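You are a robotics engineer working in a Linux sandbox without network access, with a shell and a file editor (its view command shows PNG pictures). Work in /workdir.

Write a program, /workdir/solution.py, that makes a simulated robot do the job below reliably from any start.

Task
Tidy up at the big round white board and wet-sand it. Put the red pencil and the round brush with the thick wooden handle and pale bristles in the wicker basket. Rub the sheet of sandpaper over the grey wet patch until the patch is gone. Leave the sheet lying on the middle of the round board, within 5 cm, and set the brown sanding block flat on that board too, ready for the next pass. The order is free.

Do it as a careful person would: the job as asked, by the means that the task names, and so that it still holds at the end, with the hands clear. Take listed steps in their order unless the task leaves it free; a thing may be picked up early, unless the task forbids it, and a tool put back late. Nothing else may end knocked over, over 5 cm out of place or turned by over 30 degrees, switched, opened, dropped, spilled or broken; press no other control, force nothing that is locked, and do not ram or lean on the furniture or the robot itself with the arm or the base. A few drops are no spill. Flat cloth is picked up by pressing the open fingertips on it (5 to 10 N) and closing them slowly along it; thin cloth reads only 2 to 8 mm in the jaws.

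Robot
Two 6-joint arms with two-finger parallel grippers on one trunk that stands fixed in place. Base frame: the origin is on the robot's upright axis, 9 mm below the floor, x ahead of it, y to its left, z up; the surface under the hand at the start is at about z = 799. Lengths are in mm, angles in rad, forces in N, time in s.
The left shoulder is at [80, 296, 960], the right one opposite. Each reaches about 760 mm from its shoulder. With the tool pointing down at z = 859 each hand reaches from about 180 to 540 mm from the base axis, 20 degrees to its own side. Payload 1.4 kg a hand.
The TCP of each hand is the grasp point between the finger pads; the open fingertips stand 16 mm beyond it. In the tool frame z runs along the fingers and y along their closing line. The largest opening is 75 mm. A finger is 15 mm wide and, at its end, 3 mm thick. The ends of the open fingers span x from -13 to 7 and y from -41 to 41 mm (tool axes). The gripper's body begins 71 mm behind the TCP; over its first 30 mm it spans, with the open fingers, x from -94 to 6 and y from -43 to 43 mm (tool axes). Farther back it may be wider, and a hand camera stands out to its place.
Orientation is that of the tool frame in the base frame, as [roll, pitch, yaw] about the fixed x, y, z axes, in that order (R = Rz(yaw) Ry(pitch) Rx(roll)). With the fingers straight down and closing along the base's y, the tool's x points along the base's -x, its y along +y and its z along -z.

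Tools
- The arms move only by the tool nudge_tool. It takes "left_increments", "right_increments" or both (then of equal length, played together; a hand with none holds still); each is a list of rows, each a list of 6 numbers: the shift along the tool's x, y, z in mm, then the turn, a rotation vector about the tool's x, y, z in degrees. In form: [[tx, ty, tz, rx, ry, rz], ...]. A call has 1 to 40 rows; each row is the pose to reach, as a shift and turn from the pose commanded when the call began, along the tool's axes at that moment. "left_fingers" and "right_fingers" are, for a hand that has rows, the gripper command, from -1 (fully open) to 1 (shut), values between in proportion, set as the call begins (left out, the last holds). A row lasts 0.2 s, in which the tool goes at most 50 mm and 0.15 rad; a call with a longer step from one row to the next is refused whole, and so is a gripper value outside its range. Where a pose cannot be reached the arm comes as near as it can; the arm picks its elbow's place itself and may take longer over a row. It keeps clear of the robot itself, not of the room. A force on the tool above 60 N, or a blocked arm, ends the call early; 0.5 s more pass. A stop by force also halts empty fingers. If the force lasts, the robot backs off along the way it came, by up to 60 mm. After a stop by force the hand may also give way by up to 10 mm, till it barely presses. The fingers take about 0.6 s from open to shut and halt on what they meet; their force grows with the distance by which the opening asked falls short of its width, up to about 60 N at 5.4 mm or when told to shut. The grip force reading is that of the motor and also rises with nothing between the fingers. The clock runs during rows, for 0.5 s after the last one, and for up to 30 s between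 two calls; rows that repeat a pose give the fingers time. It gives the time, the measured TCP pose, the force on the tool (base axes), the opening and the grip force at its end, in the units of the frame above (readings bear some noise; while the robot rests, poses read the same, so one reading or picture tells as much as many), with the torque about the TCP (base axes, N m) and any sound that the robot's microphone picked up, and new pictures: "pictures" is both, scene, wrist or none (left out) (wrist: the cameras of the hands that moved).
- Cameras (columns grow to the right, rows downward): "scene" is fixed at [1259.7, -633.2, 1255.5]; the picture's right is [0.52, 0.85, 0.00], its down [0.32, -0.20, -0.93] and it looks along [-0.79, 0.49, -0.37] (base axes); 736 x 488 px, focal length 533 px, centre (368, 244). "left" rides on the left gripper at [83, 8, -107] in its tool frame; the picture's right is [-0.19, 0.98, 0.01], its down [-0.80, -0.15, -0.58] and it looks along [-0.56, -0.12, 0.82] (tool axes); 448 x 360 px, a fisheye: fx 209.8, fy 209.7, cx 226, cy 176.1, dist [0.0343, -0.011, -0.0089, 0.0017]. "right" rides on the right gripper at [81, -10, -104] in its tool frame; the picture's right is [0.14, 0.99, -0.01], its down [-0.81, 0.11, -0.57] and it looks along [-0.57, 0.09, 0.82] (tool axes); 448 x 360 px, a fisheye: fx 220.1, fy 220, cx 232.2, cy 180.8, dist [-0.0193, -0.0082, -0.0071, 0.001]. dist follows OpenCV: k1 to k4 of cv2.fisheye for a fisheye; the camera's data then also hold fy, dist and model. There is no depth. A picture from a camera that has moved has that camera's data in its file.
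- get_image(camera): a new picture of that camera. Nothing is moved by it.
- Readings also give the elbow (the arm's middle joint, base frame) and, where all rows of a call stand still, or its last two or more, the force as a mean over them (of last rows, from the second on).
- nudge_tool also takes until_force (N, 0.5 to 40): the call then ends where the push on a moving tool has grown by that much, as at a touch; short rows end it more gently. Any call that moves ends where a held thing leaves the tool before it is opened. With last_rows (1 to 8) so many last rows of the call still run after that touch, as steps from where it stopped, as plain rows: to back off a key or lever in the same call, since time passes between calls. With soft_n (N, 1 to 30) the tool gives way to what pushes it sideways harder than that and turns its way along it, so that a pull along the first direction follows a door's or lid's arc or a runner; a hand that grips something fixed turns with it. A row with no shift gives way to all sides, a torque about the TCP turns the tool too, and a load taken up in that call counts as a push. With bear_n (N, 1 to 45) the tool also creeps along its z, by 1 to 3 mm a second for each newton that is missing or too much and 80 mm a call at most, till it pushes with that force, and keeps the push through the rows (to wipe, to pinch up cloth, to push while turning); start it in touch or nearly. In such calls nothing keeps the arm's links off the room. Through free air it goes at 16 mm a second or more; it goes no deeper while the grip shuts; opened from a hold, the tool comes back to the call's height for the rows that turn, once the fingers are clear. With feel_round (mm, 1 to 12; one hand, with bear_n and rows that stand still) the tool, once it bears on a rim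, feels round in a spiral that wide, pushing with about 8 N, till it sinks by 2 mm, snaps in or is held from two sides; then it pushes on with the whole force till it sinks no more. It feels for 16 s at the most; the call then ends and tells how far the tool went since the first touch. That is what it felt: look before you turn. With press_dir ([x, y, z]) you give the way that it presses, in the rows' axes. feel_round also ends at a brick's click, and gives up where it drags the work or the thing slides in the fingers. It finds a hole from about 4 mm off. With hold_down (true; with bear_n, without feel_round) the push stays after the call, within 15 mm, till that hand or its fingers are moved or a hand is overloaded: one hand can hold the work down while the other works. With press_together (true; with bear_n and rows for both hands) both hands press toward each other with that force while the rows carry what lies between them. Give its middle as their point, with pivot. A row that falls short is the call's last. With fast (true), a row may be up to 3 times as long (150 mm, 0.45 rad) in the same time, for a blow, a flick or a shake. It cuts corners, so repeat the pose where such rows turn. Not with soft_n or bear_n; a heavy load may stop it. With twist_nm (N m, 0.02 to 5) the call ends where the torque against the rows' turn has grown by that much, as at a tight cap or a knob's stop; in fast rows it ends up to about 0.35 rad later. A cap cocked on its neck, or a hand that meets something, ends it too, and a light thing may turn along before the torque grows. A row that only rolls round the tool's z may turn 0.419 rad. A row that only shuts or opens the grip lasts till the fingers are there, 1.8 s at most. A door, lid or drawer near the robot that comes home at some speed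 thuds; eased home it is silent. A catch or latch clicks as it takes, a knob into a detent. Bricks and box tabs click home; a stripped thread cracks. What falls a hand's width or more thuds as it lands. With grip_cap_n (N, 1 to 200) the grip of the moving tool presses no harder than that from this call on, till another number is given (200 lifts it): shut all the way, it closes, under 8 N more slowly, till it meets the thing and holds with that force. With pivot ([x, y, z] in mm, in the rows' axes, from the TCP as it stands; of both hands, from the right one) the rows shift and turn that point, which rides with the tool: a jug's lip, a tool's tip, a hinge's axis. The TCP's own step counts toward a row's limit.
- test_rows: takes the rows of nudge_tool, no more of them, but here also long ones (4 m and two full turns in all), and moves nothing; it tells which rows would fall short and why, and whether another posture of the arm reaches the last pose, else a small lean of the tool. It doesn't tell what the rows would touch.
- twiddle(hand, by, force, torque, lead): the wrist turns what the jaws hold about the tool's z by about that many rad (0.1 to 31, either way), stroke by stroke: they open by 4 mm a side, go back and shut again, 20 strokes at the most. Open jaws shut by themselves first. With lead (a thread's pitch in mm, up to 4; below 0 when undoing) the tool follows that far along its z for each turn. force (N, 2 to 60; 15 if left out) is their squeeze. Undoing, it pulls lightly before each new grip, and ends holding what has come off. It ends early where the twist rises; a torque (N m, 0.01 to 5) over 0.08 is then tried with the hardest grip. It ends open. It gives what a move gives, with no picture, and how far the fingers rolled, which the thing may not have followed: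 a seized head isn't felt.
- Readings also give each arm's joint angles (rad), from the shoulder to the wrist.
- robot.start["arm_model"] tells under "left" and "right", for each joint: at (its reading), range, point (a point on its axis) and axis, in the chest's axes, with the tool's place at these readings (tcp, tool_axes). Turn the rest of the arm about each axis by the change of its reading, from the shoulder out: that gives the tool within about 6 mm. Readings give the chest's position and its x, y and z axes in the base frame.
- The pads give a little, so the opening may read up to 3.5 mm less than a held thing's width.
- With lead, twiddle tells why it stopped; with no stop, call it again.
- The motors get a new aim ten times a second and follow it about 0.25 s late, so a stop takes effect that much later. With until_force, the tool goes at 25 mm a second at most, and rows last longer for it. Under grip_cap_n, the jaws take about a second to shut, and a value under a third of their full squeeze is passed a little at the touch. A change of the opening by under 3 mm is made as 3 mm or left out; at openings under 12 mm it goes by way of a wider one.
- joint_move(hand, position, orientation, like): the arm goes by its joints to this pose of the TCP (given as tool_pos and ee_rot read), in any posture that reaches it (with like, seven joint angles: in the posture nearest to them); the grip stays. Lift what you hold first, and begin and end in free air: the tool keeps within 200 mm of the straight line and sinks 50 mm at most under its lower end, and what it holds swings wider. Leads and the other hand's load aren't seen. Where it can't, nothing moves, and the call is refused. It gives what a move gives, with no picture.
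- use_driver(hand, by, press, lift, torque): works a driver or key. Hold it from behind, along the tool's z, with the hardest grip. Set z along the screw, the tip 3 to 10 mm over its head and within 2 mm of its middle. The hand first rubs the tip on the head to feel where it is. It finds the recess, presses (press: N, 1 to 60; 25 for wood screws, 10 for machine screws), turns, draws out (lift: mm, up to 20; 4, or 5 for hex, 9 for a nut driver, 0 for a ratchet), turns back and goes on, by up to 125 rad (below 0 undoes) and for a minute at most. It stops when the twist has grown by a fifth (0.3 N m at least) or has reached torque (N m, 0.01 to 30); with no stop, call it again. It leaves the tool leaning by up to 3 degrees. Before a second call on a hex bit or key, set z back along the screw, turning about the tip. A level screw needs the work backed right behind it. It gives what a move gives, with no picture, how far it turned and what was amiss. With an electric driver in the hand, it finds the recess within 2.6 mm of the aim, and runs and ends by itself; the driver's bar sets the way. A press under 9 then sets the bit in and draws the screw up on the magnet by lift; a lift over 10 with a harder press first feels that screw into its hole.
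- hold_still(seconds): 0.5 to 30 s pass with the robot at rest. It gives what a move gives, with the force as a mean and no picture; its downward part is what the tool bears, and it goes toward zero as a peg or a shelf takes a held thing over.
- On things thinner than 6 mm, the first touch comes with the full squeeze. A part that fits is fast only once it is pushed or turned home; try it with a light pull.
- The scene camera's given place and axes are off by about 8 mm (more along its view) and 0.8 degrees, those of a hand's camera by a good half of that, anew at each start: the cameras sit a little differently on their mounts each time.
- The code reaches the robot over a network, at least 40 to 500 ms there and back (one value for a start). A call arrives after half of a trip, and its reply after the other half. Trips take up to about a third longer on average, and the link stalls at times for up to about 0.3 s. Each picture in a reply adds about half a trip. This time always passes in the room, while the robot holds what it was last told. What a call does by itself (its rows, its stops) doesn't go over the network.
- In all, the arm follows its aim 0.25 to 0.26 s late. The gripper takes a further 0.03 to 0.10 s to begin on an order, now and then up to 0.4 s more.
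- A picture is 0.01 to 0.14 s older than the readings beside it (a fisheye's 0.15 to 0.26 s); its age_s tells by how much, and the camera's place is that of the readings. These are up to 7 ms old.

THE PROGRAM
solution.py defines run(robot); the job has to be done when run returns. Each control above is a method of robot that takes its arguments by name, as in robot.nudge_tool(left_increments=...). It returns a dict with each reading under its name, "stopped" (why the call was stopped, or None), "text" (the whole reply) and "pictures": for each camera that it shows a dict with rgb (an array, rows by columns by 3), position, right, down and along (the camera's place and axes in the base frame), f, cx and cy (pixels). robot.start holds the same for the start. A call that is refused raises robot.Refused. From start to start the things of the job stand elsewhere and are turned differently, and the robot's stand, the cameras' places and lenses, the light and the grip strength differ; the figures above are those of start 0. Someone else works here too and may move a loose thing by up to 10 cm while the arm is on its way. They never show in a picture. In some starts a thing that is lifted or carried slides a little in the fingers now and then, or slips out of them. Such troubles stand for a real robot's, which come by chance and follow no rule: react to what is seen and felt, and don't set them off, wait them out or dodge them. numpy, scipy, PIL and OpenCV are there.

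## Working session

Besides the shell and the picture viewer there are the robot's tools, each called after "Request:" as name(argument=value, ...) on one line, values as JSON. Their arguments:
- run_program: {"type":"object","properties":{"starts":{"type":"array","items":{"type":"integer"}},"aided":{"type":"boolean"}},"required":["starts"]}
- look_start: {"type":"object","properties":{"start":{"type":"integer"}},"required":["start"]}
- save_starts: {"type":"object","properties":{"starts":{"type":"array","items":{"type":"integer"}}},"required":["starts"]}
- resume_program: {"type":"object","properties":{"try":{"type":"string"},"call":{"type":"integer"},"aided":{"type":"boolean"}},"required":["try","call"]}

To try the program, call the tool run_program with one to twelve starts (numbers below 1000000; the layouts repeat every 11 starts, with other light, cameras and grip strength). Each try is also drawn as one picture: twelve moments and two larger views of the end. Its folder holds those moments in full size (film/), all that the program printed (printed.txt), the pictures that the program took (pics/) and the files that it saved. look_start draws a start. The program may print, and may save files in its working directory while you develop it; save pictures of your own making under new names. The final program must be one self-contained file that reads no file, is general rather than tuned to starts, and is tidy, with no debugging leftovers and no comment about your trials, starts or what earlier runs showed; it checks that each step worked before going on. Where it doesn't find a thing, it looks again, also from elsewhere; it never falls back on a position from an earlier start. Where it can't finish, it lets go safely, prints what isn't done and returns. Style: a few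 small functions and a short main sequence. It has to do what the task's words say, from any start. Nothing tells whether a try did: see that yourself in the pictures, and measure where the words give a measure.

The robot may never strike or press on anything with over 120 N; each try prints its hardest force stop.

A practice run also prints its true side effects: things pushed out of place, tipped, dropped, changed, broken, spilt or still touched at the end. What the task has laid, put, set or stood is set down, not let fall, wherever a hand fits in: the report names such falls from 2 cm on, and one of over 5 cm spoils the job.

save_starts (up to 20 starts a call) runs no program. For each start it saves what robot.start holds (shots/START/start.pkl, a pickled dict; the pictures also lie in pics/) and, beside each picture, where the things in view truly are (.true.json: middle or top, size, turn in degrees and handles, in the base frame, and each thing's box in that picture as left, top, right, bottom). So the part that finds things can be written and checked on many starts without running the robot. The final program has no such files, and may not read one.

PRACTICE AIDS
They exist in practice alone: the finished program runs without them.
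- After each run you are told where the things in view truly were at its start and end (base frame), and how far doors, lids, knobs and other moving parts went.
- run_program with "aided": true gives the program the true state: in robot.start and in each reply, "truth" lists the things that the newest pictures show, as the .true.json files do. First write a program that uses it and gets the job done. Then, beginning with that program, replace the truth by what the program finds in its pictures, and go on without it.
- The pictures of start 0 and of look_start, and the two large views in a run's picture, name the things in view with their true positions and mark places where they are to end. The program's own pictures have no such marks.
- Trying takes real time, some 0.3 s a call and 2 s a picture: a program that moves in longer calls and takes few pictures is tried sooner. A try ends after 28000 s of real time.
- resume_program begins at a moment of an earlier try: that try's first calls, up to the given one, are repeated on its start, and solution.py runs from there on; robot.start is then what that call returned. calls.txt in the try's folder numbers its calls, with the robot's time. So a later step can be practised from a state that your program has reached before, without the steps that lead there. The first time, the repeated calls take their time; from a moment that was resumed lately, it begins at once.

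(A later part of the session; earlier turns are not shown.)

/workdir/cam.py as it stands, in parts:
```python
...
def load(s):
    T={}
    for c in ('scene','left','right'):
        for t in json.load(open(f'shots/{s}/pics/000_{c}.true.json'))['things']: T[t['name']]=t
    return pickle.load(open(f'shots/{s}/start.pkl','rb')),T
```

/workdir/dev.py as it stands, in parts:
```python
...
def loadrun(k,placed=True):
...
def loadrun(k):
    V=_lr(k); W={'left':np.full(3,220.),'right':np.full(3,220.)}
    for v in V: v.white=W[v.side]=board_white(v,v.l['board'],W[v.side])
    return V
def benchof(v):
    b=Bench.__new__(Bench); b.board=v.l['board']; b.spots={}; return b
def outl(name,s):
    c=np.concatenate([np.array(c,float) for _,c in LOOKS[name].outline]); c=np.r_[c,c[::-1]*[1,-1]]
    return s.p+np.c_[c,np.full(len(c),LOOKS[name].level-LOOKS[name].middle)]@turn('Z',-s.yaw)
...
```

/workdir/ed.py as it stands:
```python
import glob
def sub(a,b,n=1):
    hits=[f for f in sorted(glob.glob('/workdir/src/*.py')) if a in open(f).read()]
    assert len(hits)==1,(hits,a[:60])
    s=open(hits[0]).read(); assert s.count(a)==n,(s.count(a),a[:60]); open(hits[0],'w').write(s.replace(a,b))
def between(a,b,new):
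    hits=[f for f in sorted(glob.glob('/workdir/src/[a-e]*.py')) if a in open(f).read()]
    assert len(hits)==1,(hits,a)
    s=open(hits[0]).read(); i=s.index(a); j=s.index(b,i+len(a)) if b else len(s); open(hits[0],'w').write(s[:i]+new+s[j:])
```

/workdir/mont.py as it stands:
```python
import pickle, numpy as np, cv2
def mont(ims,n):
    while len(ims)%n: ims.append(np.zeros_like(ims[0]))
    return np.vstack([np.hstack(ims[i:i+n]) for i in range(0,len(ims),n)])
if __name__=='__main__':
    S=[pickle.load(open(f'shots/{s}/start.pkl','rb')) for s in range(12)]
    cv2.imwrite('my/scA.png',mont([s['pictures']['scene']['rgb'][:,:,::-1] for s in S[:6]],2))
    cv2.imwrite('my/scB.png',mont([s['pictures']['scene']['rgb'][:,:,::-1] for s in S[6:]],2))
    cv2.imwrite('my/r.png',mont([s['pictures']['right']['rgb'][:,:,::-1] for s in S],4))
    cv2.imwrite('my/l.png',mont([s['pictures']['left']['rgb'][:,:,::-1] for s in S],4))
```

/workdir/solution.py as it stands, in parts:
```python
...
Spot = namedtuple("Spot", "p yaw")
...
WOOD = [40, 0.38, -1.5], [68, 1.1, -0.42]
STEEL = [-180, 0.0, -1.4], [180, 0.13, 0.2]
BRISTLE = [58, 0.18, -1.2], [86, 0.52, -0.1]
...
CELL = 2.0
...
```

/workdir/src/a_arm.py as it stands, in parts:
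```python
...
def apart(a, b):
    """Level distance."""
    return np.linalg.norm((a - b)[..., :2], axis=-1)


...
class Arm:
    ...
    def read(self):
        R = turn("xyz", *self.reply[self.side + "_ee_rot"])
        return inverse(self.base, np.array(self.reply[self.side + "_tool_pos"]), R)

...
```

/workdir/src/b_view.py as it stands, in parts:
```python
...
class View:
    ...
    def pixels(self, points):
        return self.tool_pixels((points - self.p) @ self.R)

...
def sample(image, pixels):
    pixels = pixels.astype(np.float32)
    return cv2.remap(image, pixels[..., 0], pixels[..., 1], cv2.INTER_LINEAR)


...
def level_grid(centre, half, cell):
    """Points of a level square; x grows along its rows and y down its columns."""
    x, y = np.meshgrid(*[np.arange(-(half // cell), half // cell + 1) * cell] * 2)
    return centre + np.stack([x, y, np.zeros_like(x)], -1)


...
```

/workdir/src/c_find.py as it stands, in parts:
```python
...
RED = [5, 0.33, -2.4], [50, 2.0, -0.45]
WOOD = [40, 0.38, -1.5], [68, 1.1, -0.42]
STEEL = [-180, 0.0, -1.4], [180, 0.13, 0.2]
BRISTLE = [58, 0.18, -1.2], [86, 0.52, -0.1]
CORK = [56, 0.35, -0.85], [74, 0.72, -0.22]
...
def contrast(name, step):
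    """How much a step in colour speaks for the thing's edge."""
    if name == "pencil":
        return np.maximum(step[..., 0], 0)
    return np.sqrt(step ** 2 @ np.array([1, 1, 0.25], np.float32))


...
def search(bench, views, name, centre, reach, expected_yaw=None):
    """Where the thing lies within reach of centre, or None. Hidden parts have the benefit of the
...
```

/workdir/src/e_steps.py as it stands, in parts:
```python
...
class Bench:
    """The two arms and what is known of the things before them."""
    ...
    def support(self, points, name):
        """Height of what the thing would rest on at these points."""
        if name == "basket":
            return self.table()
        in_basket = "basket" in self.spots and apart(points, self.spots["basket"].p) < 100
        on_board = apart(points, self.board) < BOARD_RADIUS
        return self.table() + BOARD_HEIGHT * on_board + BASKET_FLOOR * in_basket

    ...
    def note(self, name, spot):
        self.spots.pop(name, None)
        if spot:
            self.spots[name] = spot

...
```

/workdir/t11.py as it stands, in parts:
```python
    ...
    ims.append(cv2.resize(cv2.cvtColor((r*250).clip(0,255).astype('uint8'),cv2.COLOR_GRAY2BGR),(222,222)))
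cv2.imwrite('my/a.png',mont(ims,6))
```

```bash
cd /workdir; python3 -c "
import pickle
A=pickle.load(open('my/reg.pkl','rb'))
from collections import defaultdict
D=defaultdict(dict)
for x in A: D[(x[0],x[1])][(x[2],x[3])]=x[4:]
for k,d in D.items():
    if k[1]==0:
        print(k[0], ' | '.join('%s %.2f (%d,%d) / %.2f'%(n[:3],d[(n,'all')][1],*d[(n,'all')][2],d[(n,'all')][3]) for n in ('pencil','brush','block','sheet')))
print()
for k,d in D.items():
    if k[1]>0:
        print(k[0],k[1], ' | '.join('%s in %.2f all %.2f'%(n[:3],d[(n,'in')][1],d[(n,'all')][1]) for n in ('pencil','brush')),' | '.join('%s %.2f / %.2f'%(n[:3],d[(n,'all')][1],d[(n,'all')][3]) for n in ('block','sheet')))
"
```

```text
010_1 pen 0.59 (498,-597) / 0.36 | bru 0.47 (525,-454) / 0.35 | blo 0.75 (332,-443) / 0.38 | she 0.69 (358,-766) / 0.18
010_10 pen 0.81 (476,-215) / 0.33 | bru 0.53 (563,-29) / 0.43 | blo 0.69 (316,-98) / 0.33 | she 0.70 (338,-391) / 0.31
010_7 pen 0.80 (489,-123) / 0.34 | bru 0.55 (558,27) / 0.45 | blo 0.66 (309,-51) / 0.40 | she 0.71 (369,-344) / 0.51
011_22 pen 0.76 (544,-107) / 0.36 | bru 0.57 (558,49) / 0.44 | blo 0.69 (345,-44) / 0.37 | she 0.74 (421,-341) / 0.35
011_24 pen 0.82 (549,-139) / 0.46 | bru 0.52 (622,25) / 0.44 | blo 0.64 (378,-48) / 0.22 | she 0.73 (446,-355) / 0.42
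011_25 pen 0.82 (466,-209) / 0.35 | bru 0.61 (546,-30) / 0.46 | blo 0.68 (264,-93) / 0.40 | she 0.74 (337,-404) / 0.53
011_26 pen 0.82 (500,-187) / 0.36 | bru 0.54 (570,-15) / 0.39 | blo 0.69 (318,-80) / 0.27 | she 0.72 (356,-386) / 0.43
011_27 pen 0.77 (512,-239) / 0.34 | bru 0.62 (612,-25) / 0.38 | blo 0.67 (342,-109) / 0.41 | she 0.76 (376,-415) / 0.41
011_28 pen 0.78 (514,-150) / 0.40 | bru 0.61 (580,49) / 0.42 | blo 0.68 (301,-32) / 0.30 | she 0.76 (399,-355) / 0.32
011_29 pen 0.80 (489,-123) / 0.42 | bru 0.41 (558,30) / 0.40 | blo 0.64 (309,-51) / 0.40 | she 0.77 (369,-344) / 0.43
011_30 pen 0.79 (459,-382) / 0.36 | bru 0.64 (565,-244) / 0.38 | blo 0.66 (313,-255) / 0.32 | she 0.73 (334,-579) / 0.37
011_31 pen 0.74 (549,-101) / 0.42 | bru 0.56 (619,104) / 0.46 | blo 0.70 (360,3) / 0.39 | she 0.74 (463,-289) / 0.51
018_100 pen 0.62 (498,-599) / 0.33 | bru 0.51 (528,-455) / 0.38 | blo 0.65 (333,-445) / 0.30 | she 0.68 (358,-766) / 0.38
018_101 pen 0.80 (547,-140) / 0.43 | bru 0.57 (623,23) / 0.47 | blo 0.66 (378,-48) / 0.41 | she 0.75 (446,-355) / 0.44
018_102 pen 0.79 (465,-209) / 0.38 | bru 0.63 (543,-26) / 0.38 | blo 0.70 (263,-95) / 0.20 | she 0.72 (336,-404) / 0.25
018_103 pen 0.82 (500,-187) / 0.33 | bru 0.52 (571,-18) / 0.42 | blo 0.59 (318,-80) / 0.37 | she 0.75 (355,-386) / 0.46
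018_104 pen 0.76 (514,-238) / 0.34 | bru 0.66 (611,-26) / 0.38 | blo 0.70 (342,-109) / 0.40 | she 0.72 (376,-415) / 0.44
018_105 pen 0.85 (515,-149) / 0.38 | bru 0.59 (587,52) / 0.45 | blo 0.59 (301,-30) / 0.39 | she 0.76 (400,-355) / 0.47
018_106 pen 0.77 (489,-123) / 0.38 | bru 0.52 (557,26) / 0.46 | blo 0.63 (309,-52) / 0.33 | she 0.72 (369,-344) / 0.46
018_22 pen 0.75 (544,-107) / 0.35 | bru 0.59 (557,49) / 0.45 | blo 0.69 (345,-44) / 0.37 | she 0.74 (421,-341) / 0.34

010_1 28 pen in 0.40 all 0.34 | bru in 0.66 all 0.34 blo 0.72 / 0.26 | she 0.71 / 0.43
010_10 14 pen in 0.75 all 0.34 | bru in 0.20 all 0.52 blo 0.71 / 0.36 | she 0.70 / 0.27
010_10 34 pen in 0.65 all 0.35 | bru in 0.75 all 0.40 blo 0.72 / 0.33 | she 0.73 / 0.33
010_7 15 pen in 0.12 all 0.82 | bru in 0.14 all 0.53 blo 0.68 / 0.42 | she 0.70 / 0.34
010_7 30 pen in 0.06 all 0.72 | bru in 0.15 all 0.59 blo 0.67 / 0.40 | she 0.70 / 0.50
010_7 45 pen in 0.06 all 0.82 | bru in 0.16 all 0.56 blo 0.65 / 0.41 | she 0.71 / 0.51
010_7 100 pen in 0.13 all 0.83 | bru in 0.64 all 0.48 blo 0.73 / 0.43 | she 0.76 / 0.42
011_22 13 pen in 0.76 all 0.38 | bru in 0.22 all 0.61 blo 0.71 / 0.40 | she 0.75 / 0.41
011_22 28 pen in 0.53 all 0.36 | bru in 0.69 all 0.41 blo 0.69 / 0.32 | she 0.73 / 0.37
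011_22 43 pen in 0.53 all 0.37 | bru in 0.71 all 0.43 blo 0.77 / 0.37 | she 0.76 / 0.39
011_24 19 pen in 0.66 all 0.46 | bru in 0.60 all 0.42 blo 0.65 / 0.31 | she 0.77 / 0.40
011_24 34 pen in 0.48 all 0.49 | bru in 0.54 all 0.39 blo 0.75 / 0.29 | she 0.75 / 0.40
011_25 24 pen in 0.74 all 0.35 | bru in 0.66 all 0.44 blo 0.78 / 0.40 | she 0.77 / 0.49
011_26 24 pen in 0.49 all 0.36 | bru in 0.69 all 0.45 blo 0.78 / 0.27 | she 0.75 / 0.40
011_27 24 pen in 0.60 all 0.34 | bru in 0.57 all 0.43 blo 0.75 / 0.39 | she 0.78 / 0.36
011_28 24 pen in 0.47 all 0.39 | bru in 0.61 all 0.40 blo 0.72 / 0.40 | she 0.78 / 0.35
011_29 29 pen in 0.63 all 0.42 | bru in 0.74 all 0.44 blo 0.78 / 0.39 | she 0.80 / 0.39
011_30 13 pen in 0.44 all 0.35 | bru in 0.23 all 0.67 blo 0.67 / 0.30 | she 0.73 / 0.37
011_30 33 pen in 0.75 all 0.34 | bru in 0.63 all 0.37 blo 0.75 / 0.26 | she 0.74 / 0.30
011_31 13 pen in 0.78 all 0.37 | bru in 0.22 all 0.60 blo 0.68 / 0.36 | she 0.75 / 0.51
011_31 28 pen in 0.53 all 0.46 | bru in 0.69 all 0.42 blo 0.68 / 0.36 | she 0.75 / 0.47
011_31 43 pen in 0.54 all 0.44 | bru in 0.68 all 0.44 blo 0.75 / 0.38 | she 0.76 / 0.49
018_100 43 pen in 0.62 all 0.33 | bru in 0.61 all 0.37 blo 0.71 / 0.33 | she 0.69 / 0.33
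018_101 23 pen in 0.59 all 0.37 | bru in 0.67 all 0.47 blo 0.67 / 0.40 | she 0.78 / 0.39
018_101 32 pen in 0.58 all 0.43 | bru in 0.64 all 0.47 blo 0.65 / 0.39 | she 0.78 / 0.49
018_101 41 pen in 0.59 all 0.45 | bru in 0.69 all 0.47 blo 0.66 / 0.40 | she 0.78 / 0.37
018_101 70 pen in 0.58 all 0.42 | bru in 0.72 all 0.47 blo 0.76 / 0.40 | she 0.78 / 0.41
018_102 35 pen in 0.66 all 0.40 | bru in 0.61 all 0.38 blo 0.74 / 0.21 | she 0.76 / 0.36
018_103 11 pen in 0.69 all 0.35 | bru in 0.23 all 0.56 blo 0.55 / 0.39 | she 0.55 / 0.47
018_103 18 pen in 0.71 all 0.33 | bru in 0.24 all 0.54 blo 0.58 / 0.40 | she 0.75 / 0.44
018_103 25 pen in 0.55 all 0.33 | bru in 0.24 all 0.57 blo 0.57 / 0.36 | she 0.75 / 0.43
018_103 98 pen in 0.52 all 0.34 | bru in 0.55 all 0.45 blo 0.51 / 0.39 | she 0.79 / 0.46
018_104 13 pen in 0.78 all 0.35 | bru in 0.29 all 0.59 blo 0.71 / 0.33 | she 0.73 / 0.43
018_104 21 pen in 0.64 all 0.36 | bru in 0.27 all 0.51 blo 0.70 / 0.34 | she 0.72 / 0.48
018_104 36 pen in 0.67 all 0.34 | bru in 0.23 all 0.51 blo 0.69 / 0.39 | she 0.73 / 0.38
018_104 71 pen in 0.26 all 0.35 | bru in 0.71 all 0.44 blo 0.68 / 0.34 | she 0.76 / 0.46
018_105 11 pen in 0.84 all 0.39 | bru in 0.27 all 0.58 blo 0.55 / 0.41 | she 0.77 / 0.54
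018_105 29 pen in 0.46 all 0.45 | bru in 0.70 all 0.42 blo 0.60 / 0.42 | she 0.78 / 0.49
018_105 38 pen in 0.50 all 0.37 | bru in 0.74 all 0.44 blo 0.59 / 0.40 | she 0.79 / 0.48
018_105 74 pen in 0.64 all 0.40 | bru in 0.77 all 0.43 blo 0.78 / 0.40 | she 0.79 / 0.55
018_106 9 pen in 0.18 all 0.62 | bru in 0.20 all 0.49 blo 0.66 / 0.33 | she 0.72 / 0.43
018_106 42 pen in 0.52 all 0.36 | bru in 0.56 all 0.41 blo 0.42 / 0.34 | she 0.75 / 0.41
018_106 49 pen in 0.55 all 0.37 | bru in 0.67 all 0.45 blo 0.44 / 0.33 | she 0.75 / 0.40
018_106 63 pen in 0.50 all 0.35 | bru in 0.57 all 0.41 blo 0.43 / 0.29 | she 0.75 / 0.41
018_22 33 pen in 0.69 all 0.38 | bru in 0.68 all 0.43 blo 0.72 / 0.39 | she 0.77 / 0.44
```

```bash
cd /workdir; cat > t12.py <<'EOF'
exec(open('dev.py').read())
A=pickle.load(open('my/reg.pkl','rb'))
def topim(b,vs,c,half=140,z=19):
    pts=level_grid(np.r_[c[:2],0.],half,1); pts[...,2]=b.support(pts,'brush')+z
    tot=0;W=0
    for v in vs:
        at=v.pixels(pts); r=v.eye-pts; w=sample(v.clear,at)*(r[...,2]/np.linalg.norm(r,axis=-1))**12
        tot=tot+w[...,None]*sample(v.rgb/v.white,at); W=W+w
    return np.clip(tot/(W[...,None]+1e-12)*230,0,255).astype('uint8')[:,:,::-1].copy()
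ims=[]
for k,n in [('011_29',0),('018_106',9),('010_1',0),('010_7',15),('018_101',0),('011_25',0)]:
    V=loadrun(k); vs=V[n+2:n+7]+V[n:n+2]; b=benchof(vs[0])
    x=[x for x in A if x[:4]==(k,n,'brush','all')][0]
    for f,p in ((x[5],x[6]),(x[7],x[8])):
        im=topim(b,vs,p); cv2.putText(im,'%s %.2f %s'%(k,f,p),(3,14),0,.5,(0,255,0),1); ims.append(im)
cv2.imwrite('my/a.png',mont(ims,4))
EOF
python3 t12.py
```

```text
(no output)
```

View /workdir/my/a.png

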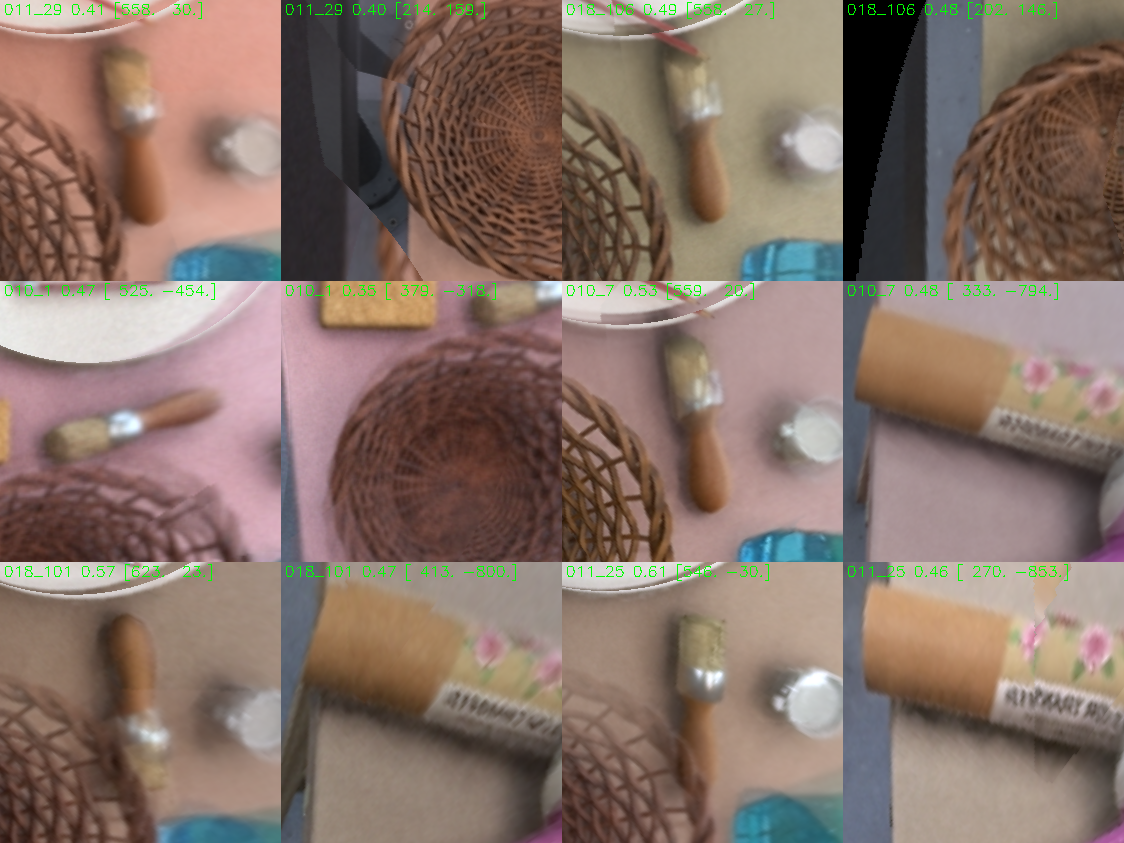

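```bash
cd /workdir; cat > t13.py <<'EOF'
exec(open('dev.py').read())
from multiprocessing import Pool
A=pickle.load(open('my/reg.pkl','rb'))
def one(k):
    V=loadrun(k); out=[]
    for x in A:
        if x[0]!=k or x[2:4]!=('brush','all'): continue
        n=x[1]; vs=V[n+2:n+7]+V[n:n+2]; b=benchof(vs[0]); b.note('basket',search(b,vs,'basket',b.board,700))
        y=[y for y in A if y[:4]==(k,n,'brush','in')][0]
        L=[('F',x[6])]+[('I',b.spots['basket'].p)] if y[4] else [('T',x[6]),('F',x[8])]
        for kind,p in L:
            c=np.r_[p[:2],b.board[2]]; reach=70 if kind=='I' else 30
            pts=level_grid(c,reach+150,CELL); pts[...,2]=b.support(pts,'brush')+19
            out.append((k,n,kind,c,reach,top_view(b,vs,pts),b.spots['basket'],b.board))
    return out
K=sorted({x[0] for x in A})
pickle.dump(sum(Pool(2).map(one,K,1),[]),open('my/brush.pkl','wb'))
EOF
time python3 t13.py
cat > t14.py <<'EOF'
exec(open('dev.py').read())
D=pickle.load(open('my/brush.pkl','rb'))
_fit=fit; ST={}
def fit(name,colours,runs,poses,unseen):
    r=_fit(name,colours,runs,poses,unseen); i=r.argmax(); ST.update(m=r[i],p=poses[i],runs=runs); return r
class Eye: eye=np.array([0,0,1e6])
def ev(d):
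    global top_view
    k,n,kind,c,reach,col,bas,board=d; b=Bench.__new__(Bench); b.board=board; b.spots={'basket':bas}
    top_view=lambda *a,**k: col
    search(b,[Eye],'brush',c,reach); return ST['m']
def detail(d):
    m=ev(d); col=d[5]; x,y,yaw=ST['p']; s=''
    for j in range(0,len(ST['runs']),2):
        al=[];ed=[];cs=[]
        for alike,pairs in ST['runs'][j:j+2]:
            at=(pairs[:,None]*np.exp(1j*yaw)+x+1j*y)/CELL; inner,outer=np.stack([at.real,at.imag],-1)+len(col)//2
            e=contrast('brush',sample(col,inner)-sample(col,outer)); al.append(np.nanmean(sample(alike,inner))); ed.append(np.nanmean(e/(e+.12))); cs.append(sample(col,inner)[0])
        r,yl,l=np.nanmedian(np.concatenate(cs),0)
        s+=' | a%.1f %.1f e%.1f %.1f (%4.0f %.2f %.1f)'%(*al,*ed,np.degrees(np.arctan2(yl,r)),np.hypot(r,yl),l)
    print('%-8s %3d %s %.2f'%(*d[:3],m),s)
if __name__=='__main__':
    import warnings; warnings.simplefilter('ignore')
    for d in D:
        if d[2]=='T' and d[1]<10: detail(d)
    for d in D:
        if d[2]=='F' and d[1]<10: detail(d)
EOF
python3 t14.py
```

```text
010_1      0 T 0.47  | a0.3 0.4 e0.6 0.7 (  38 0.32 -0.5) | a0.7 0.8 e0.6 0.7 (  45 0.42 -0.6) | a1.0 0.8 e0.7 0.6 (  18 0.05 -0.6) | a1.0 1.0 e0.6 0.6 (  63 0.32 -0.5)
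010_10     0 T 0.53  | a1.0 1.0 e0.7 0.5 (  47 0.43 -0.6) | a1.0 0.8 e0.7 0.5 (  44 0.43 -0.7) | a0.5 1.0 e0.6 0.7 (  34 0.09 -0.4) | a1.0 1.0 e0.5 0.5 (  60 0.27 -0.5)
010_7      0 T 0.55  | a1.0 1.0 e0.8 0.8 (  58 0.86 -1.4) | a0.9 1.0 e0.7 0.7 (  52 0.55 -0.9) | a1.0 0.5 e0.5 0.6 (  53 0.13 -0.5) | a0.8 1.0 e0.4 0.5 (  63 0.25 -0.5)
011_22     0 T 0.57  | a1.0 1.0 e0.7 0.8 (  53 0.83 -1.3) | a0.8 0.8 e0.7 0.7 (  54 0.49 -0.9) | a1.0 0.8 e0.6 0.7 (  50 0.08 -0.4) | a0.8 1.0 e0.4 0.5 (  66 0.29 -0.5)
011_24     0 T 0.53  | a1.0 1.0 e0.7 0.7 (  54 0.62 -0.9) | a1.0 1.0 e0.7 0.6 (  53 0.61 -0.8) | a0.8 0.6 e0.7 0.4 (  43 0.15 -0.4) | a1.0 1.0 e0.5 0.4 (  65 0.35 -0.5)
011_25     0 T 0.61  | a1.0 1.0 e0.7 0.8 (  61 0.80 -1.1) | a0.9 1.0 e0.7 0.7 (  58 0.60 -0.9) | a1.0 0.8 e0.7 0.7 (  61 0.04 -0.5) | a1.0 1.0 e0.4 0.5 (  72 0.30 -0.4)
011_26     0 T 0.55  | a1.0 1.0 e0.7 0.7 (  57 0.49 -0.6) | a1.0 1.0 e0.7 0.7 (  54 0.48 -0.7) | a0.5 1.0 e0.5 0.7 (  55 0.07 -0.5) | a1.0 1.0 e0.5 0.3 (  67 0.30 -0.4)
011_27     0 T 0.63  | a1.0 1.0 e0.6 0.6 (  58 0.54 -0.7) | a1.0 1.0 e0.7 0.5 (  55 0.51 -0.8) | a0.9 1.0 e0.7 0.7 (  40 0.09 -0.7) | a1.0 0.9 e0.6 0.7 (  71 0.35 -0.6)
011_28     0 T 0.61  | a1.0 1.0 e0.8 0.7 (  57 0.66 -1.2) | a1.0 0.8 e0.7 0.6 (  55 0.60 -0.9) | a1.0 1.0 e0.7 0.7 (  34 0.05 -0.5) | a1.0 1.0 e0.5 0.5 (  68 0.38 -0.6)
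011_29     0 T 0.42  | a1.0 1.0 e0.7 0.8 (  51 0.73 -1.0) | a1.0 1.0 e0.6 0.7 (  52 0.70 -0.9) | a0.5 0.1 e0.6 0.6 (  43 0.29 -0.6) | a0.7 0.9 e0.5 0.5 (  58 0.50 -0.5)
011_30     0 T 0.63  | a1.0 1.0 e0.7 0.6 (  54 0.55 -0.9) | a1.0 1.0 e0.7 0.6 (  52 0.52 -0.8) | a1.0 1.0 e0.7 0.7 (  11 0.03 -0.4) | a1.0 1.0 e0.6 0.5 (  66 0.31 -0.5)
011_31     0 T 0.56  | a1.0 1.0 e0.8 0.6 (  62 0.66 -1.4) | a1.0 1.0 e0.7 0.6 (  62 0.67 -0.9) | a0.9 1.0 e0.7 0.7 (  57 0.09 -0.4) | a0.9 1.0 e0.5 0.2 (  61 0.25 -0.5)
018_100    0 T 0.51  | a0.6 0.7 e0.5 0.6 (  57 0.36 -0.6) | a0.8 0.8 e0.6 0.7 (  59 0.43 -0.5) | a1.0 1.0 e0.7 0.6 (  57 0.06 -0.6) | a1.0 1.0 e0.6 0.5 (  73 0.32 -0.5)
018_101    0 T 0.57  | a1.0 1.0 e0.7 0.6 (  55 0.53 -0.8) | a1.0 1.0 e0.7 0.6 (  57 0.64 -0.8) | a0.9 0.8 e0.7 0.6 (  49 0.13 -0.5) | a1.0 1.0 e0.5 0.4 (  66 0.35 -0.5)
018_102    0 T 0.63  | a1.0 1.0 e0.6 0.8 (  60 0.72 -1.2) | a0.8 1.0 e0.6 0.7 (  56 0.56 -0.9) | a1.0 1.0 e0.7 0.7 (  65 0.06 -0.5) | a1.0 1.0 e0.5 0.5 (  69 0.29 -0.6)
018_103    0 T 0.52  | a1.0 1.0 e0.7 0.7 (  58 0.58 -0.8) | a1.0 0.9 e0.7 0.6 (  59 0.57 -0.8) | a0.6 0.9 e0.6 0.7 (  61 0.13 -0.5) | a1.0 1.0 e0.4 0.3 (  72 0.39 -0.5)
018_104    0 T 0.66  | a1.0 1.0 e0.7 0.7 (  62 0.55 -0.7) | a1.0 1.0 e0.7 0.7 (  59 0.53 -0.7) | a0.9 1.0 e0.7 0.7 (  68 0.05 -0.5) | a1.0 1.0 e0.5 0.7 (  75 0.33 -0.5)
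018_105    0 T 0.59  | a1.0 1.0 e0.7 0.6 (  58 0.56 -0.8) | a1.0 0.8 e0.7 0.6 (  59 0.52 -0.8) | a1.0 1.0 e0.8 0.8 (  65 0.05 -0.4) | a1.0 1.0 e0.4 0.5 (  69 0.41 -0.7)
018_106    0 T 0.53  | a1.0 1.0 e0.7 0.8 (  58 0.74 -1.3) | a0.8 1.0 e0.6 0.7 (  55 0.48 -0.9) | a1.0 0.6 e0.5 0.5 (  56 0.10 -0.5) | a1.0 1.0 e0.3 0.4 (  73 0.28 -0.5)
018_106    9 T 0.48  | a1.0 1.0 e0.7 0.8 (  60 0.59 -0.9) | a0.9 1.0 e0.6 0.7 (  57 0.51 -0.8) | a0.5 0.4 e0.6 0.5 (  58 0.23 -0.5) | a0.9 1.0 e0.4 0.5 (  69 0.32 -0.5)
018_22     0 T 0.59  | a1.0 1.0 e0.7 0.8 (  53 0.80 -1.3) | a0.8 0.8 e0.7 0.7 (  54 0.50 -0.9) | a1.0 0.9 e0.6 0.7 (  51 0.08 -0.4) | a0.9 1.0 e0.5 0.5 (  69 0.29 -0.5)
010_1      0 F 0.36  | a0.8 0.9 e0.7 0.7 (  38 0.49 -1.2) | anan nan enan nan ( nan nan nan) | anan nan enan nan ( nan nan nan) | anan nan enan nan ( nan nan nan)
010_10     0 F 0.43  | a1.0 1.0 e0.7 0.4 (  52 0.55 -1.1) | a1.0 1.0 e0.7 0.4 (  53 0.61 -1.0) | a0.3 1.0 e0.8 0.7 (  40 0.15 -0.4) | a0.4 0.8 e0.5 0.5 (  46 0.17 -0.5)
010_7      0 F 0.45  | a1.0 1.0 e0.7 0.4 (  57 0.59 -1.1) | a1.0 1.0 e0.7 0.5 (  58 0.64 -1.0) | a0.6 1.0 e0.7 0.5 (  55 0.14 -0.5) | a0.6 0.7 e0.5 0.5 (  55 0.15 -0.6)
011_22     0 F 0.44  | a1.0 1.0 e0.7 0.4 (  55 0.70 -1.1) | a0.8 1.0 e0.7 0.5 (  55 0.70 -0.8) | a0.8 1.0 e0.6 0.7 (  45 0.13 -0.4) | a0.3 0.8 e0.5 0.5 (  41 0.14 -0.4)
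011_24     0 F 0.44  | a0.9 0.9 e0.6 0.7 (  60 0.42 -1.0) | a0.9 0.9 e0.8 0.7 (  60 0.40 -1.0) | a0.6 0.2 e0.8 0.6 (  64 0.20 -0.7) | a0.9 1.0 e0.8 0.7 (  60 0.20 -0.7)
011_25     0 F 0.46  | a1.0 1.0 e0.7 0.4 (  56 0.59 -1.0) | a1.0 1.0 e0.7 0.4 (  56 0.61 -1.0) | a0.6 1.0 e0.8 0.5 (  38 0.12 -0.6) | a0.6 0.5 e0.6 0.5 (  49 0.16 -0.8)
011_26     0 F 0.39  | a1.0 1.0 e0.7 0.4 (  51 0.50 -1.1) | a1.0 1.0 e0.6 0.4 (  51 0.53 -0.9) | a0.9 1.0 e0.5 0.6 (  43 0.11 -0.4) | a0.2 0.7 e0.4 0.5 (  40 0.12 -0.4)
011_27     0 F 0.38  | a1.0 0.9 e0.6 0.6 (  51 0.41 -1.0) | a1.0 nan e0.5 nan (  44 0.43 -0.9) | anan nan enan nan ( nan nan nan) | anan nan enan nan ( nan nan nan)
011_28     0 F 0.42  | a1.0 1.0 e0.7 0.4 (  52 0.59 -1.1) | a1.0 1.0 e0.7 0.4 (  52 0.63 -1.0) | a1.0 1.0 e0.7 0.6 (  38 0.12 -0.4) | a0.2 0.7 e0.4 0.5 (  34 0.14 -0.5)
011_29     0 F 0.39  | a0.9 0.9 e0.7 0.3 (  39 0.45 -0.8) | a1.0 0.7 e0.7 0.7 (  42 0.47 -1.1) | anan nan enan nan ( nan nan nan) | anan nan enan nan ( nan nan nan)
011_30     0 F 0.38  | a0.9 nan e0.7 nan (  51 0.43 -1.3) | a1.0 nan e0.8 nan (  51 0.45 -1.2) | anan nan enan nan ( nan nan nan) | anan nan enan nan ( nan nan nan)
011_31     0 F 0.46  | a1.0 1.0 e0.7 0.4 (  57 0.60 -1.1) | a0.8 1.0 e0.7 0.4 (  57 0.61 -0.8) | a0.8 1.0 e0.7 0.7 (  52 0.13 -0.4) | a0.4 0.7 e0.5 0.5 (  48 0.15 -0.5)
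018_100    0 F 0.38  | a1.0 nan e0.7 nan (  55 0.50 -1.1) | a1.0 nan e0.8 nan (  59 0.62 -1.3) | a0.1 nan enan nan (  49 0.29 -1.1) | a0.8 0.6 e0.4 0.6 (  55 0.34 -0.9)
018_101    0 F 0.47  | a1.0 1.0 e0.7 0.5 (  61 0.64 -1.2) | a1.0 1.0 e0.7 0.5 (  61 0.67 -1.1) | a0.3 0.9 e0.7 0.6 (  54 0.17 -0.8) | a0.7 0.8 e0.6 0.5 (  53 0.18 -0.9)
018_102    0 F 0.38  | a1.0 0.9 e0.7 0.7 (  49 0.57 -1.3) | anan 1.0 enan 0.7 (  50 0.65 -1.3) | anan nan enan nan ( nan nan nan) | anan nan enan nan ( nan nan nan)
018_103    0 F 0.42  | a1.0 1.0 e0.6 0.4 (  55 0.59 -1.1) | a1.0 1.0 e0.6 0.4 (  55 0.62 -0.9) | a0.7 1.0 e0.6 0.7 (  48 0.13 -0.4) | a0.4 0.9 e0.4 0.4 (  46 0.19 -0.5)
018_104    0 F 0.38  | a0.8 1.0 e0.7 0.7 (  53 0.41 -1.3) | anan nan enan nan ( nan nan nan) | anan nan enan nan ( nan nan nan) | a0.9 nan e0.7 nan (  57 0.53 -1.2)
018_105    0 F 0.44  | a1.0 1.0 e0.7 0.4 (  55 0.61 -0.9) | a0.9 0.6 e0.5 0.5 (  54 0.50 -0.5) | a0.7 1.0 e0.7 0.6 (  46 0.13 -0.4) | a1.0 0.8 e0.5 0.5 (  71 0.35 -0.8)
018_106    0 F 0.46  | anan 1.0 enan 0.8 (  52 0.53 -0.9) | anan 0.8 enan 0.8 (  50 0.45 -1.1) | a0.0 0.9 enan 0.7 (  56 0.30 -0.8) | a1.0 1.0 e0.5 0.5 (  70 0.21 -0.7)
018_106    9 F 0.48  | anan 1.0 enan 0.8 (  52 0.53 -0.9) | anan 1.0 enan 0.8 (  48 0.46 -1.2) | anan 1.0 enan 0.6 (  26 0.02 -0.8) | a0.9 1.0 e0.4 0.4 (  70 0.22 -0.7)
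018_22     0 F 0.45  | a1.0 1.0 e0.7 0.4 (  55 0.70 -1.1) | a1.0 1.0 e0.7 0.4 (  56 0.71 -0.8) | a0.8 1.0 e0.6 0.7 (  45 0.14 -0.4) | a0.3 0.8 e0.4 0.5 (  42 0.15 -0.4)
real	0m37.377s
user	1m6.648s
sys	0m4.434s
```

```bash
cd /workdir; python3 - <<'EOF'
import glob,json,numpy as np
from collections import defaultdict
D=defaultdict(list)
for d in sorted(glob.glob('shots/*'),key=lambda s:int(s.split('/')[1])):
    T={}
    for f in glob.glob(d+'/pics/*.true.json')+glob.glob(d+'/*.true.json'):
        j=json.load(open(f)); j=j if isinstance(j,list) else j.get('things',j)
        for t in j: T[t['name']]=t
    if not D: print(list(T.values())[0]); print(list(T))
    P={n:np.array(t.get('middle',t.get('top'))) for n,t in T.items()}
    bn=[n for n in P if 'board' in n or 'round' in n and 'brush' not in n][0]
    b=P[bn]; k=P['wicker basket']; u=(k-b)[:2]; u/=np.linalg.norm(u); v=np.array([u[1],-u[0]])
    for n,p in P.items(): D[n].append(((p-b)[:2]@u,(p-b)[:2]@v))
for n,a in D.items():
    a=np.array(a); print('%-28s'%n,len(a),'along',a[:,0].min().round(),a[:,0].max().round(),'across',a[:,1].min().round(),a[:,1].max().round())
EOF
```

```text
{'name': 'pencil', 'centre': [544.0, -111.0, 828.0], 'size': [172.0, 8.0, 8.0], 'yaw': 9.0, 'tilt': 0, 'foot_top_z': [824.0, 832.0], 'box': [39, 220, 102, 277]}
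['pencil', 'wicker basket', 'round wax brush', '220-grit sandpaper', 'round board', 'sanding block', 'wood primer tin lid', 'wood primer tin', 'wax tin', 'wax tin lid', 'top coat tin lid', 'top coat tin', 'spray bottle', 'teal paint jar lid', 'spray head', 'teal paint jar']Traceback (most recent call last):
  File "<stdin>", line 12, in <module>
TypeError: unsupported operand type(s) for -: 'NoneType' and 'NoneType'
```

```bash
cd /workdir; python3 - <<'EOF'
import glob,json,numpy as np
from collections import defaultdict
D=defaultdict(list);S={}
for d in sorted(glob.glob('shots/*'),key=lambda s:int(s.split('/')[1])):
    T={}
    for f in glob.glob(d+'/pics/*.true.json')+glob.glob(d+'/*.true.json'):
        j=json.load(open(f)); j=j if isinstance(j,list) else j.get('things',j)
        for t in j: T[t['name']]=t; S[t['name']]=t.get('size')
    P={n:np.array(t.get('centre')) for n,t in T.items() if 'centre' in t}
    b=P['round board']; k=P['wicker basket']; print(d,b,k)
    for n,p in P.items(): D[n].append((p-b)[:2])
for n,a in D.items():
    a=np.array(a); print('%-28s'%n,len(a),'x',a[:,0].min().round(),a[:,0].max().round(),'y',a[:,1].min().round(),a[:,1].max().round(),S[n])
EOF
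```

```text
shots/0 [ 535. -298.  811.] [392. 159. 845.]
shots/1 [ 476. -738.  806.] [ 423. -253.  839.]
shots/2 [ 543. -313.  807.] [406. 170. 841.]
shots/3 [ 453. -370.  805.] [349. 119. 838.]
shots/4 [ 476. -355.  806.] [367. 125. 840.]
shots/5 [ 496. -388.  812.] [427.  73. 845.]
shots/6 [ 513. -319.  802.] [392. 181. 835.]
shots/7 [ 499. -306.  809.] [348. 150. 842.]
shots/8 [ 451. -551.  801.] [378. -51. 835.]
shots/9 [ 566. -245.  806.] [414. 211. 839.]
shots/10 [ 433. -367.  793.] [382. 117. 826.]
shots/11 [ 535. -298.  811.] [392. 159. 845.]
shots/12 [ 476. -738.  806.] [ 423. -253.  839.]
shots/13 [ 543. -313.  807.] [406. 170. 841.]
shots/14 [ 453. -370.  805.] [349. 119. 838.]
shots/15 [ 476. -355.  806.] [367. 125. 840.]
shots/16 [ 496. -388.  812.] [427.  73. 845.]
shots/17 [ 513. -319.  802.] [392. 181. 835.]
shots/18 [ 499. -306.  809.] [348. 150. 842.]
shots/19 [ 451. -551.  801.] [378. -51. 835.]
pencil                       20 x -13.0 35.0 y 142.0 187.0 [172.0, 8.0, 8.0]
wicker basket                20 x -152.0 -51.0 y 456.0 500.0 [286.0, 279.0, 91.0]
round wax brush              20 x 21.0 115.0 y 287.0 363.0 [178.0, 38.0, 38.0]
220-grit sandpaper           20 x -115.0 -108.0 y -45.0 -23.0 None
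round board                  20 x 0.0 0.0 y 0.0 0.0 [457.0, 457.0, 25.0]
sanding block                20 x -208.0 -132.0 y 246.0 296.0 [110.0, 62.0, 30.0]
wood primer tin lid          18 x -95.0 38.0 y 676.0 683.0 [83.0, 83.0, 2.0]
wood primer tin              18 x -95.0 38.0 y 676.0 683.0 [85.0, 85.0, 99.0]
wax tin                      20 x -159.0 -16.0 y 704.0 722.0 [96.0, 96.0, 62.0]
wax tin lid                  20 x -159.0 -16.0 y 704.0 722.0 [94.0, 94.0, 2.0]
top coat tin lid             14 x -175.0 -34.0 y 740.0 760.0 [83.0, 83.0, 2.0]
top coat tin                 19 x -185.0 -34.0 y 737.0 760.0 [85.0, 85.0, 99.0]
spray bottle                 14 x 119.0 213.0 y 457.0 490.0 [83.0, 61.0, 153.0]
teal paint jar lid           13 x -35.0 116.0 y 730.0 815.0 [75.0, 75.0, 15.0]
spray head                   8 x 129.0 171.0 y 477.0 491.0 [33.0, 75.0, 48.0]
teal paint jar               13 x -17.0 116.0 y 730.0 815.0 [72.0, 72.0, 61.0]
cotton rag                   2 x -10.0 -10.0 y 1156.0 1156.0 None
dark wax jar lid             13 x -82.0 30.0 y 844.0 871.0 [81.0, 81.0, 16.0]
dark wax jar                 8 x -25.0 30.0 y 862.0 871.0 [78.0, 78.0, 79.0]
white paint jar lid          2 x 167.0 167.0 y 959.0 959.0 [85.0, 85.0, 15.0]
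white paint jar              2 x 167.0 167.0 y 959.0 959.0 [82.0, 82.0, 92.0]
rinse pot                    2 x 196.0 196.0 y 1162.0 1162.0 [108.0, 105.0, 108.0]
dryer heat switch            9 x -111.0 -65.0 y -280.0 -265.0 None
dryer speed switch           2 x -46.0 -46.0 y -296.0 -296.0 None
spray trigger                3 x 154.0 187.0 y 482.0 493.0 None
```

View /workdir/runs/018_start106/film.png

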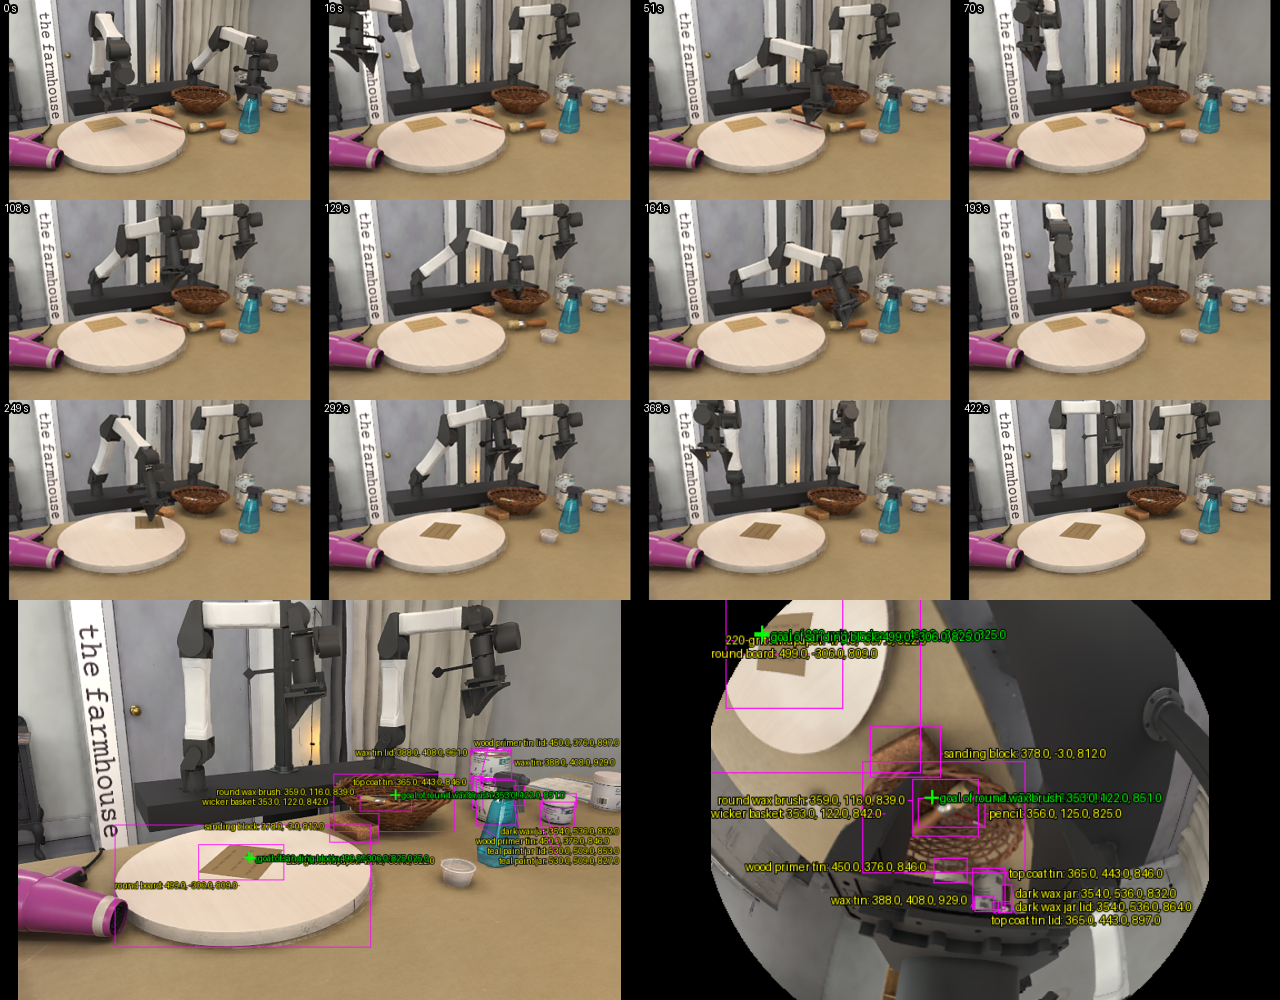

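```bash
cd /workdir; cat > t15.py <<'EOF'
__name__='x'; exec(open('t14.py').read())
import warnings; warnings.simplefilter('ignore')
def report(tag):
    R=[(d,ev(d)) for d in D]
    T=sorted(m for d,m in R if d[2]=='T'); I=sorted(m for d,m in R if d[2]=='I')
    F=sorted((m for d,m in R if d[2]=='F' and apart(d[3],(d[6].p+d[7])/2)<560),reverse=True); G=sorted((m for d,m in R if d[2]=='F' and apart(d[3],(d[6].p+d[7])/2)>=560),reverse=True)
    f=lambda a:' '.join('%.2f'%x for x in a[:5])
    print('%-28s'%tag,'T',f(T),'| I',f(I),'| F',f(F),'| far',f(G),flush=True)
report('base')
STEEL[1][1]=0.2; report('steel .2')
WOOD[0][0]=38; WOOD[0][1]=0.34; report('+wood')
BRISTLE[0][1]=0.23; BRISTLE[0][0]=56; BRISTLE[1][1]=0.55; report('+bristle')
STEEL[1][1]=0.26; report('steel .26')
STEEL[0][2]=-1.0; report('steel light -1')
EOF
time python3 t15.py
```

```text
base                         T 0.42 0.47 0.48 0.51 0.51 | I 0.54 0.55 0.56 0.57 0.57 | F 0.48 0.46 0.45 0.45 0.42 | far 0.48 0.48 0.47 0.47 0.47
steel .2                     T 0.49 0.50 0.51 0.51 0.51 | I 0.61 0.62 0.63 0.65 0.66 | F 0.48 0.47 0.47 0.47 0.44 | far 0.55 0.54 0.54 0.54 0.54
+wood                        T 0.49 0.51 0.51 0.54 0.54 | I 0.61 0.62 0.63 0.66 0.66 | F 0.48 0.48 0.47 0.47 0.45 | far 0.58 0.54 0.54 0.54 0.54
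+bristle                     T 0.51 0.51 0.51 0.54 0.55 | I 0.61 0.62 0.63 0.66 0.66 | F 0.47 0.46 0.45 0.45 0.43 | far 0.57 0.51 0.51 0.49 0.48
steel .26                    T 0.51 0.51 0.56 0.57 0.57 | I 0.63 0.64 0.65 0.67 0.68 | F 0.47 0.46 0.46 0.46 0.45 | far 0.61 0.52 0.51 0.50 0.49
steel light -1               T 0.51 0.51 0.56 0.57 0.57 | I 0.59 0.60 0.64 0.65 0.66 | F 0.47 0.46 0.46 0.45 0.43 | far 0.61 0.51 0.51 0.50 0.49
real	1m3.135s
user	1m0.157s
sys	0m1.169s
```

```bash
cd /workdir; python3 - <<'EOF'
from ed import *
sub("WOOD = [40, 0.38, -1.5], [68, 1.1, -0.42]","WOOD = [38, 0.34, -1.5], [68, 1.1, -0.42]")
sub("STEEL = [-180, 0.0, -1.4], [180, 0.13, 0.2]","STEEL = [-180, 0.0, -1.2], [180, 0.24, 0.2]")
sub("BRISTLE = [58, 0.18, -1.2], [86, 0.52, -0.1]","BRISTLE = [56, 0.23, -1.2], [86, 0.55, -0.1]")
EOF
cat > t16.py <<'EOF'
__name__='x'; exec(open('t14.py').read())
import warnings; warnings.simplefilter('ignore')
ims=[]
for d in D:
    if d[2]=='F' and apart(d[3],(d[6].p+d[7])/2)<560 and ev(d)>0.40:
        detail(d); c=d[5]; g=c[...,2]; r=c[...,0]+g; b=(r+g)/2-c[...,1]
        im=np.clip(np.nan_to_num(np.exp(np.dstack([b,g,r])))*230,0,255).astype('uint8'); im=cv2.resize(im,None,fx=2,fy=2)
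        x,y,yaw=ST['p']
        for p in outl('brush',Spot(np.array([x,y,0.]),yaw)): cv2.circle(im,(int(p[0]+len(im)//2),int(p[1]+len(im)//2)),2,(0,255,0),-1)
        cv2.putText(im,'%s %d %.2f'%(d[0],d[1],ST['m']),(3,14),0,.5,(0,255,0),1); ims.append(im)
cv2.imwrite('my/a.png',mont(ims[:9],3))
EOF
python3 t16.py
```

```text
011_29     0 F 0.43  | a1.0 1.0 e0.6 0.3 (  39 0.46 -0.7) | a1.0 1.0 e0.7 0.7 (  39 0.42 -0.9) | a1.0 nan e0.7 nan (  28 0.21 -1.0) | a0.0 nan e0.4 nan (-117 0.15 -1.6)
011_30     0 F 0.41  | a0.8 nan e0.7 nan (  52 0.44 -1.3) | a0.9 nan e0.8 nan (  52 0.52 -1.4) | a1.0 nan e0.7 nan (  46 0.18 -0.6) | anan nan enan nan ( nan nan nan)
018_105   29 F 0.43  | a0.8 0.9 e0.4 0.7 (  70 0.41 -1.1) | a0.8 0.6 e0.5 0.8 (  68 0.40 -1.4) | a1.0 0.5 e0.8 0.6 (   1 0.12 -0.8) | a0.9 0.5 e0.5 0.4 (  71 0.22 -0.3)
018_105   38 F 0.46  | a0.7 0.9 e0.3 0.6 (  71 0.39 -0.8) | a0.6 0.8 e0.7 0.8 (  69 0.39 -1.4) | a1.0 1.0 e0.7 0.7 (   9 0.17 -0.9) | a1.0 0.8 e0.5 0.3 (  74 0.24 -0.3)
018_106    0 F 0.46  | anan 1.0 enan 0.7 (  49 0.46 -1.1) | a1.0 0.7 enan 0.8 (  52 0.47 -1.0) | a0.5 1.0 e0.8 0.7 (  64 0.21 -0.8) | a0.9 0.8 e0.4 0.6 (  70 0.22 -0.6)
018_106    9 F 0.46  | a1.0 1.0 e0.6 0.8 (  50 0.48 -0.9) | anan 1.0 enan 0.8 (  49 0.46 -1.1) | anan 1.0 enan 0.7 (  42 0.13 -0.9) | a0.9 0.8 e0.4 0.4 (  70 0.22 -0.7)
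018_106   42 F 0.45  | anan 1.0 enan 0.7 (  53 0.53 -1.3) | anan 0.9 enan 0.6 (  56 0.44 -1.3) | a0.0 1.0 enan 0.4 (  67 0.24 -1.1) | a1.0 1.0 e0.4 0.6 (  56 0.44 -0.7)
018_106   49 F 0.47  | anan 1.0 enan 0.8 (  51 0.49 -1.0) | anan 0.8 enan 0.8 (  52 0.48 -1.1) | a0.0 1.0 enan 0.7 (  56 0.36 -0.9) | a1.0 1.0 e0.4 0.6 (  68 0.24 -0.7)
018_106   63 F 0.45  | anan 1.0 enan 0.7 (  53 0.54 -1.3) | anan 0.9 enan 0.6 (  56 0.47 -1.4) | a0.0 1.0 enan 0.4 (  67 0.24 -1.1) | a1.0 1.0 e0.4 0.6 (  56 0.45 -0.8)
```

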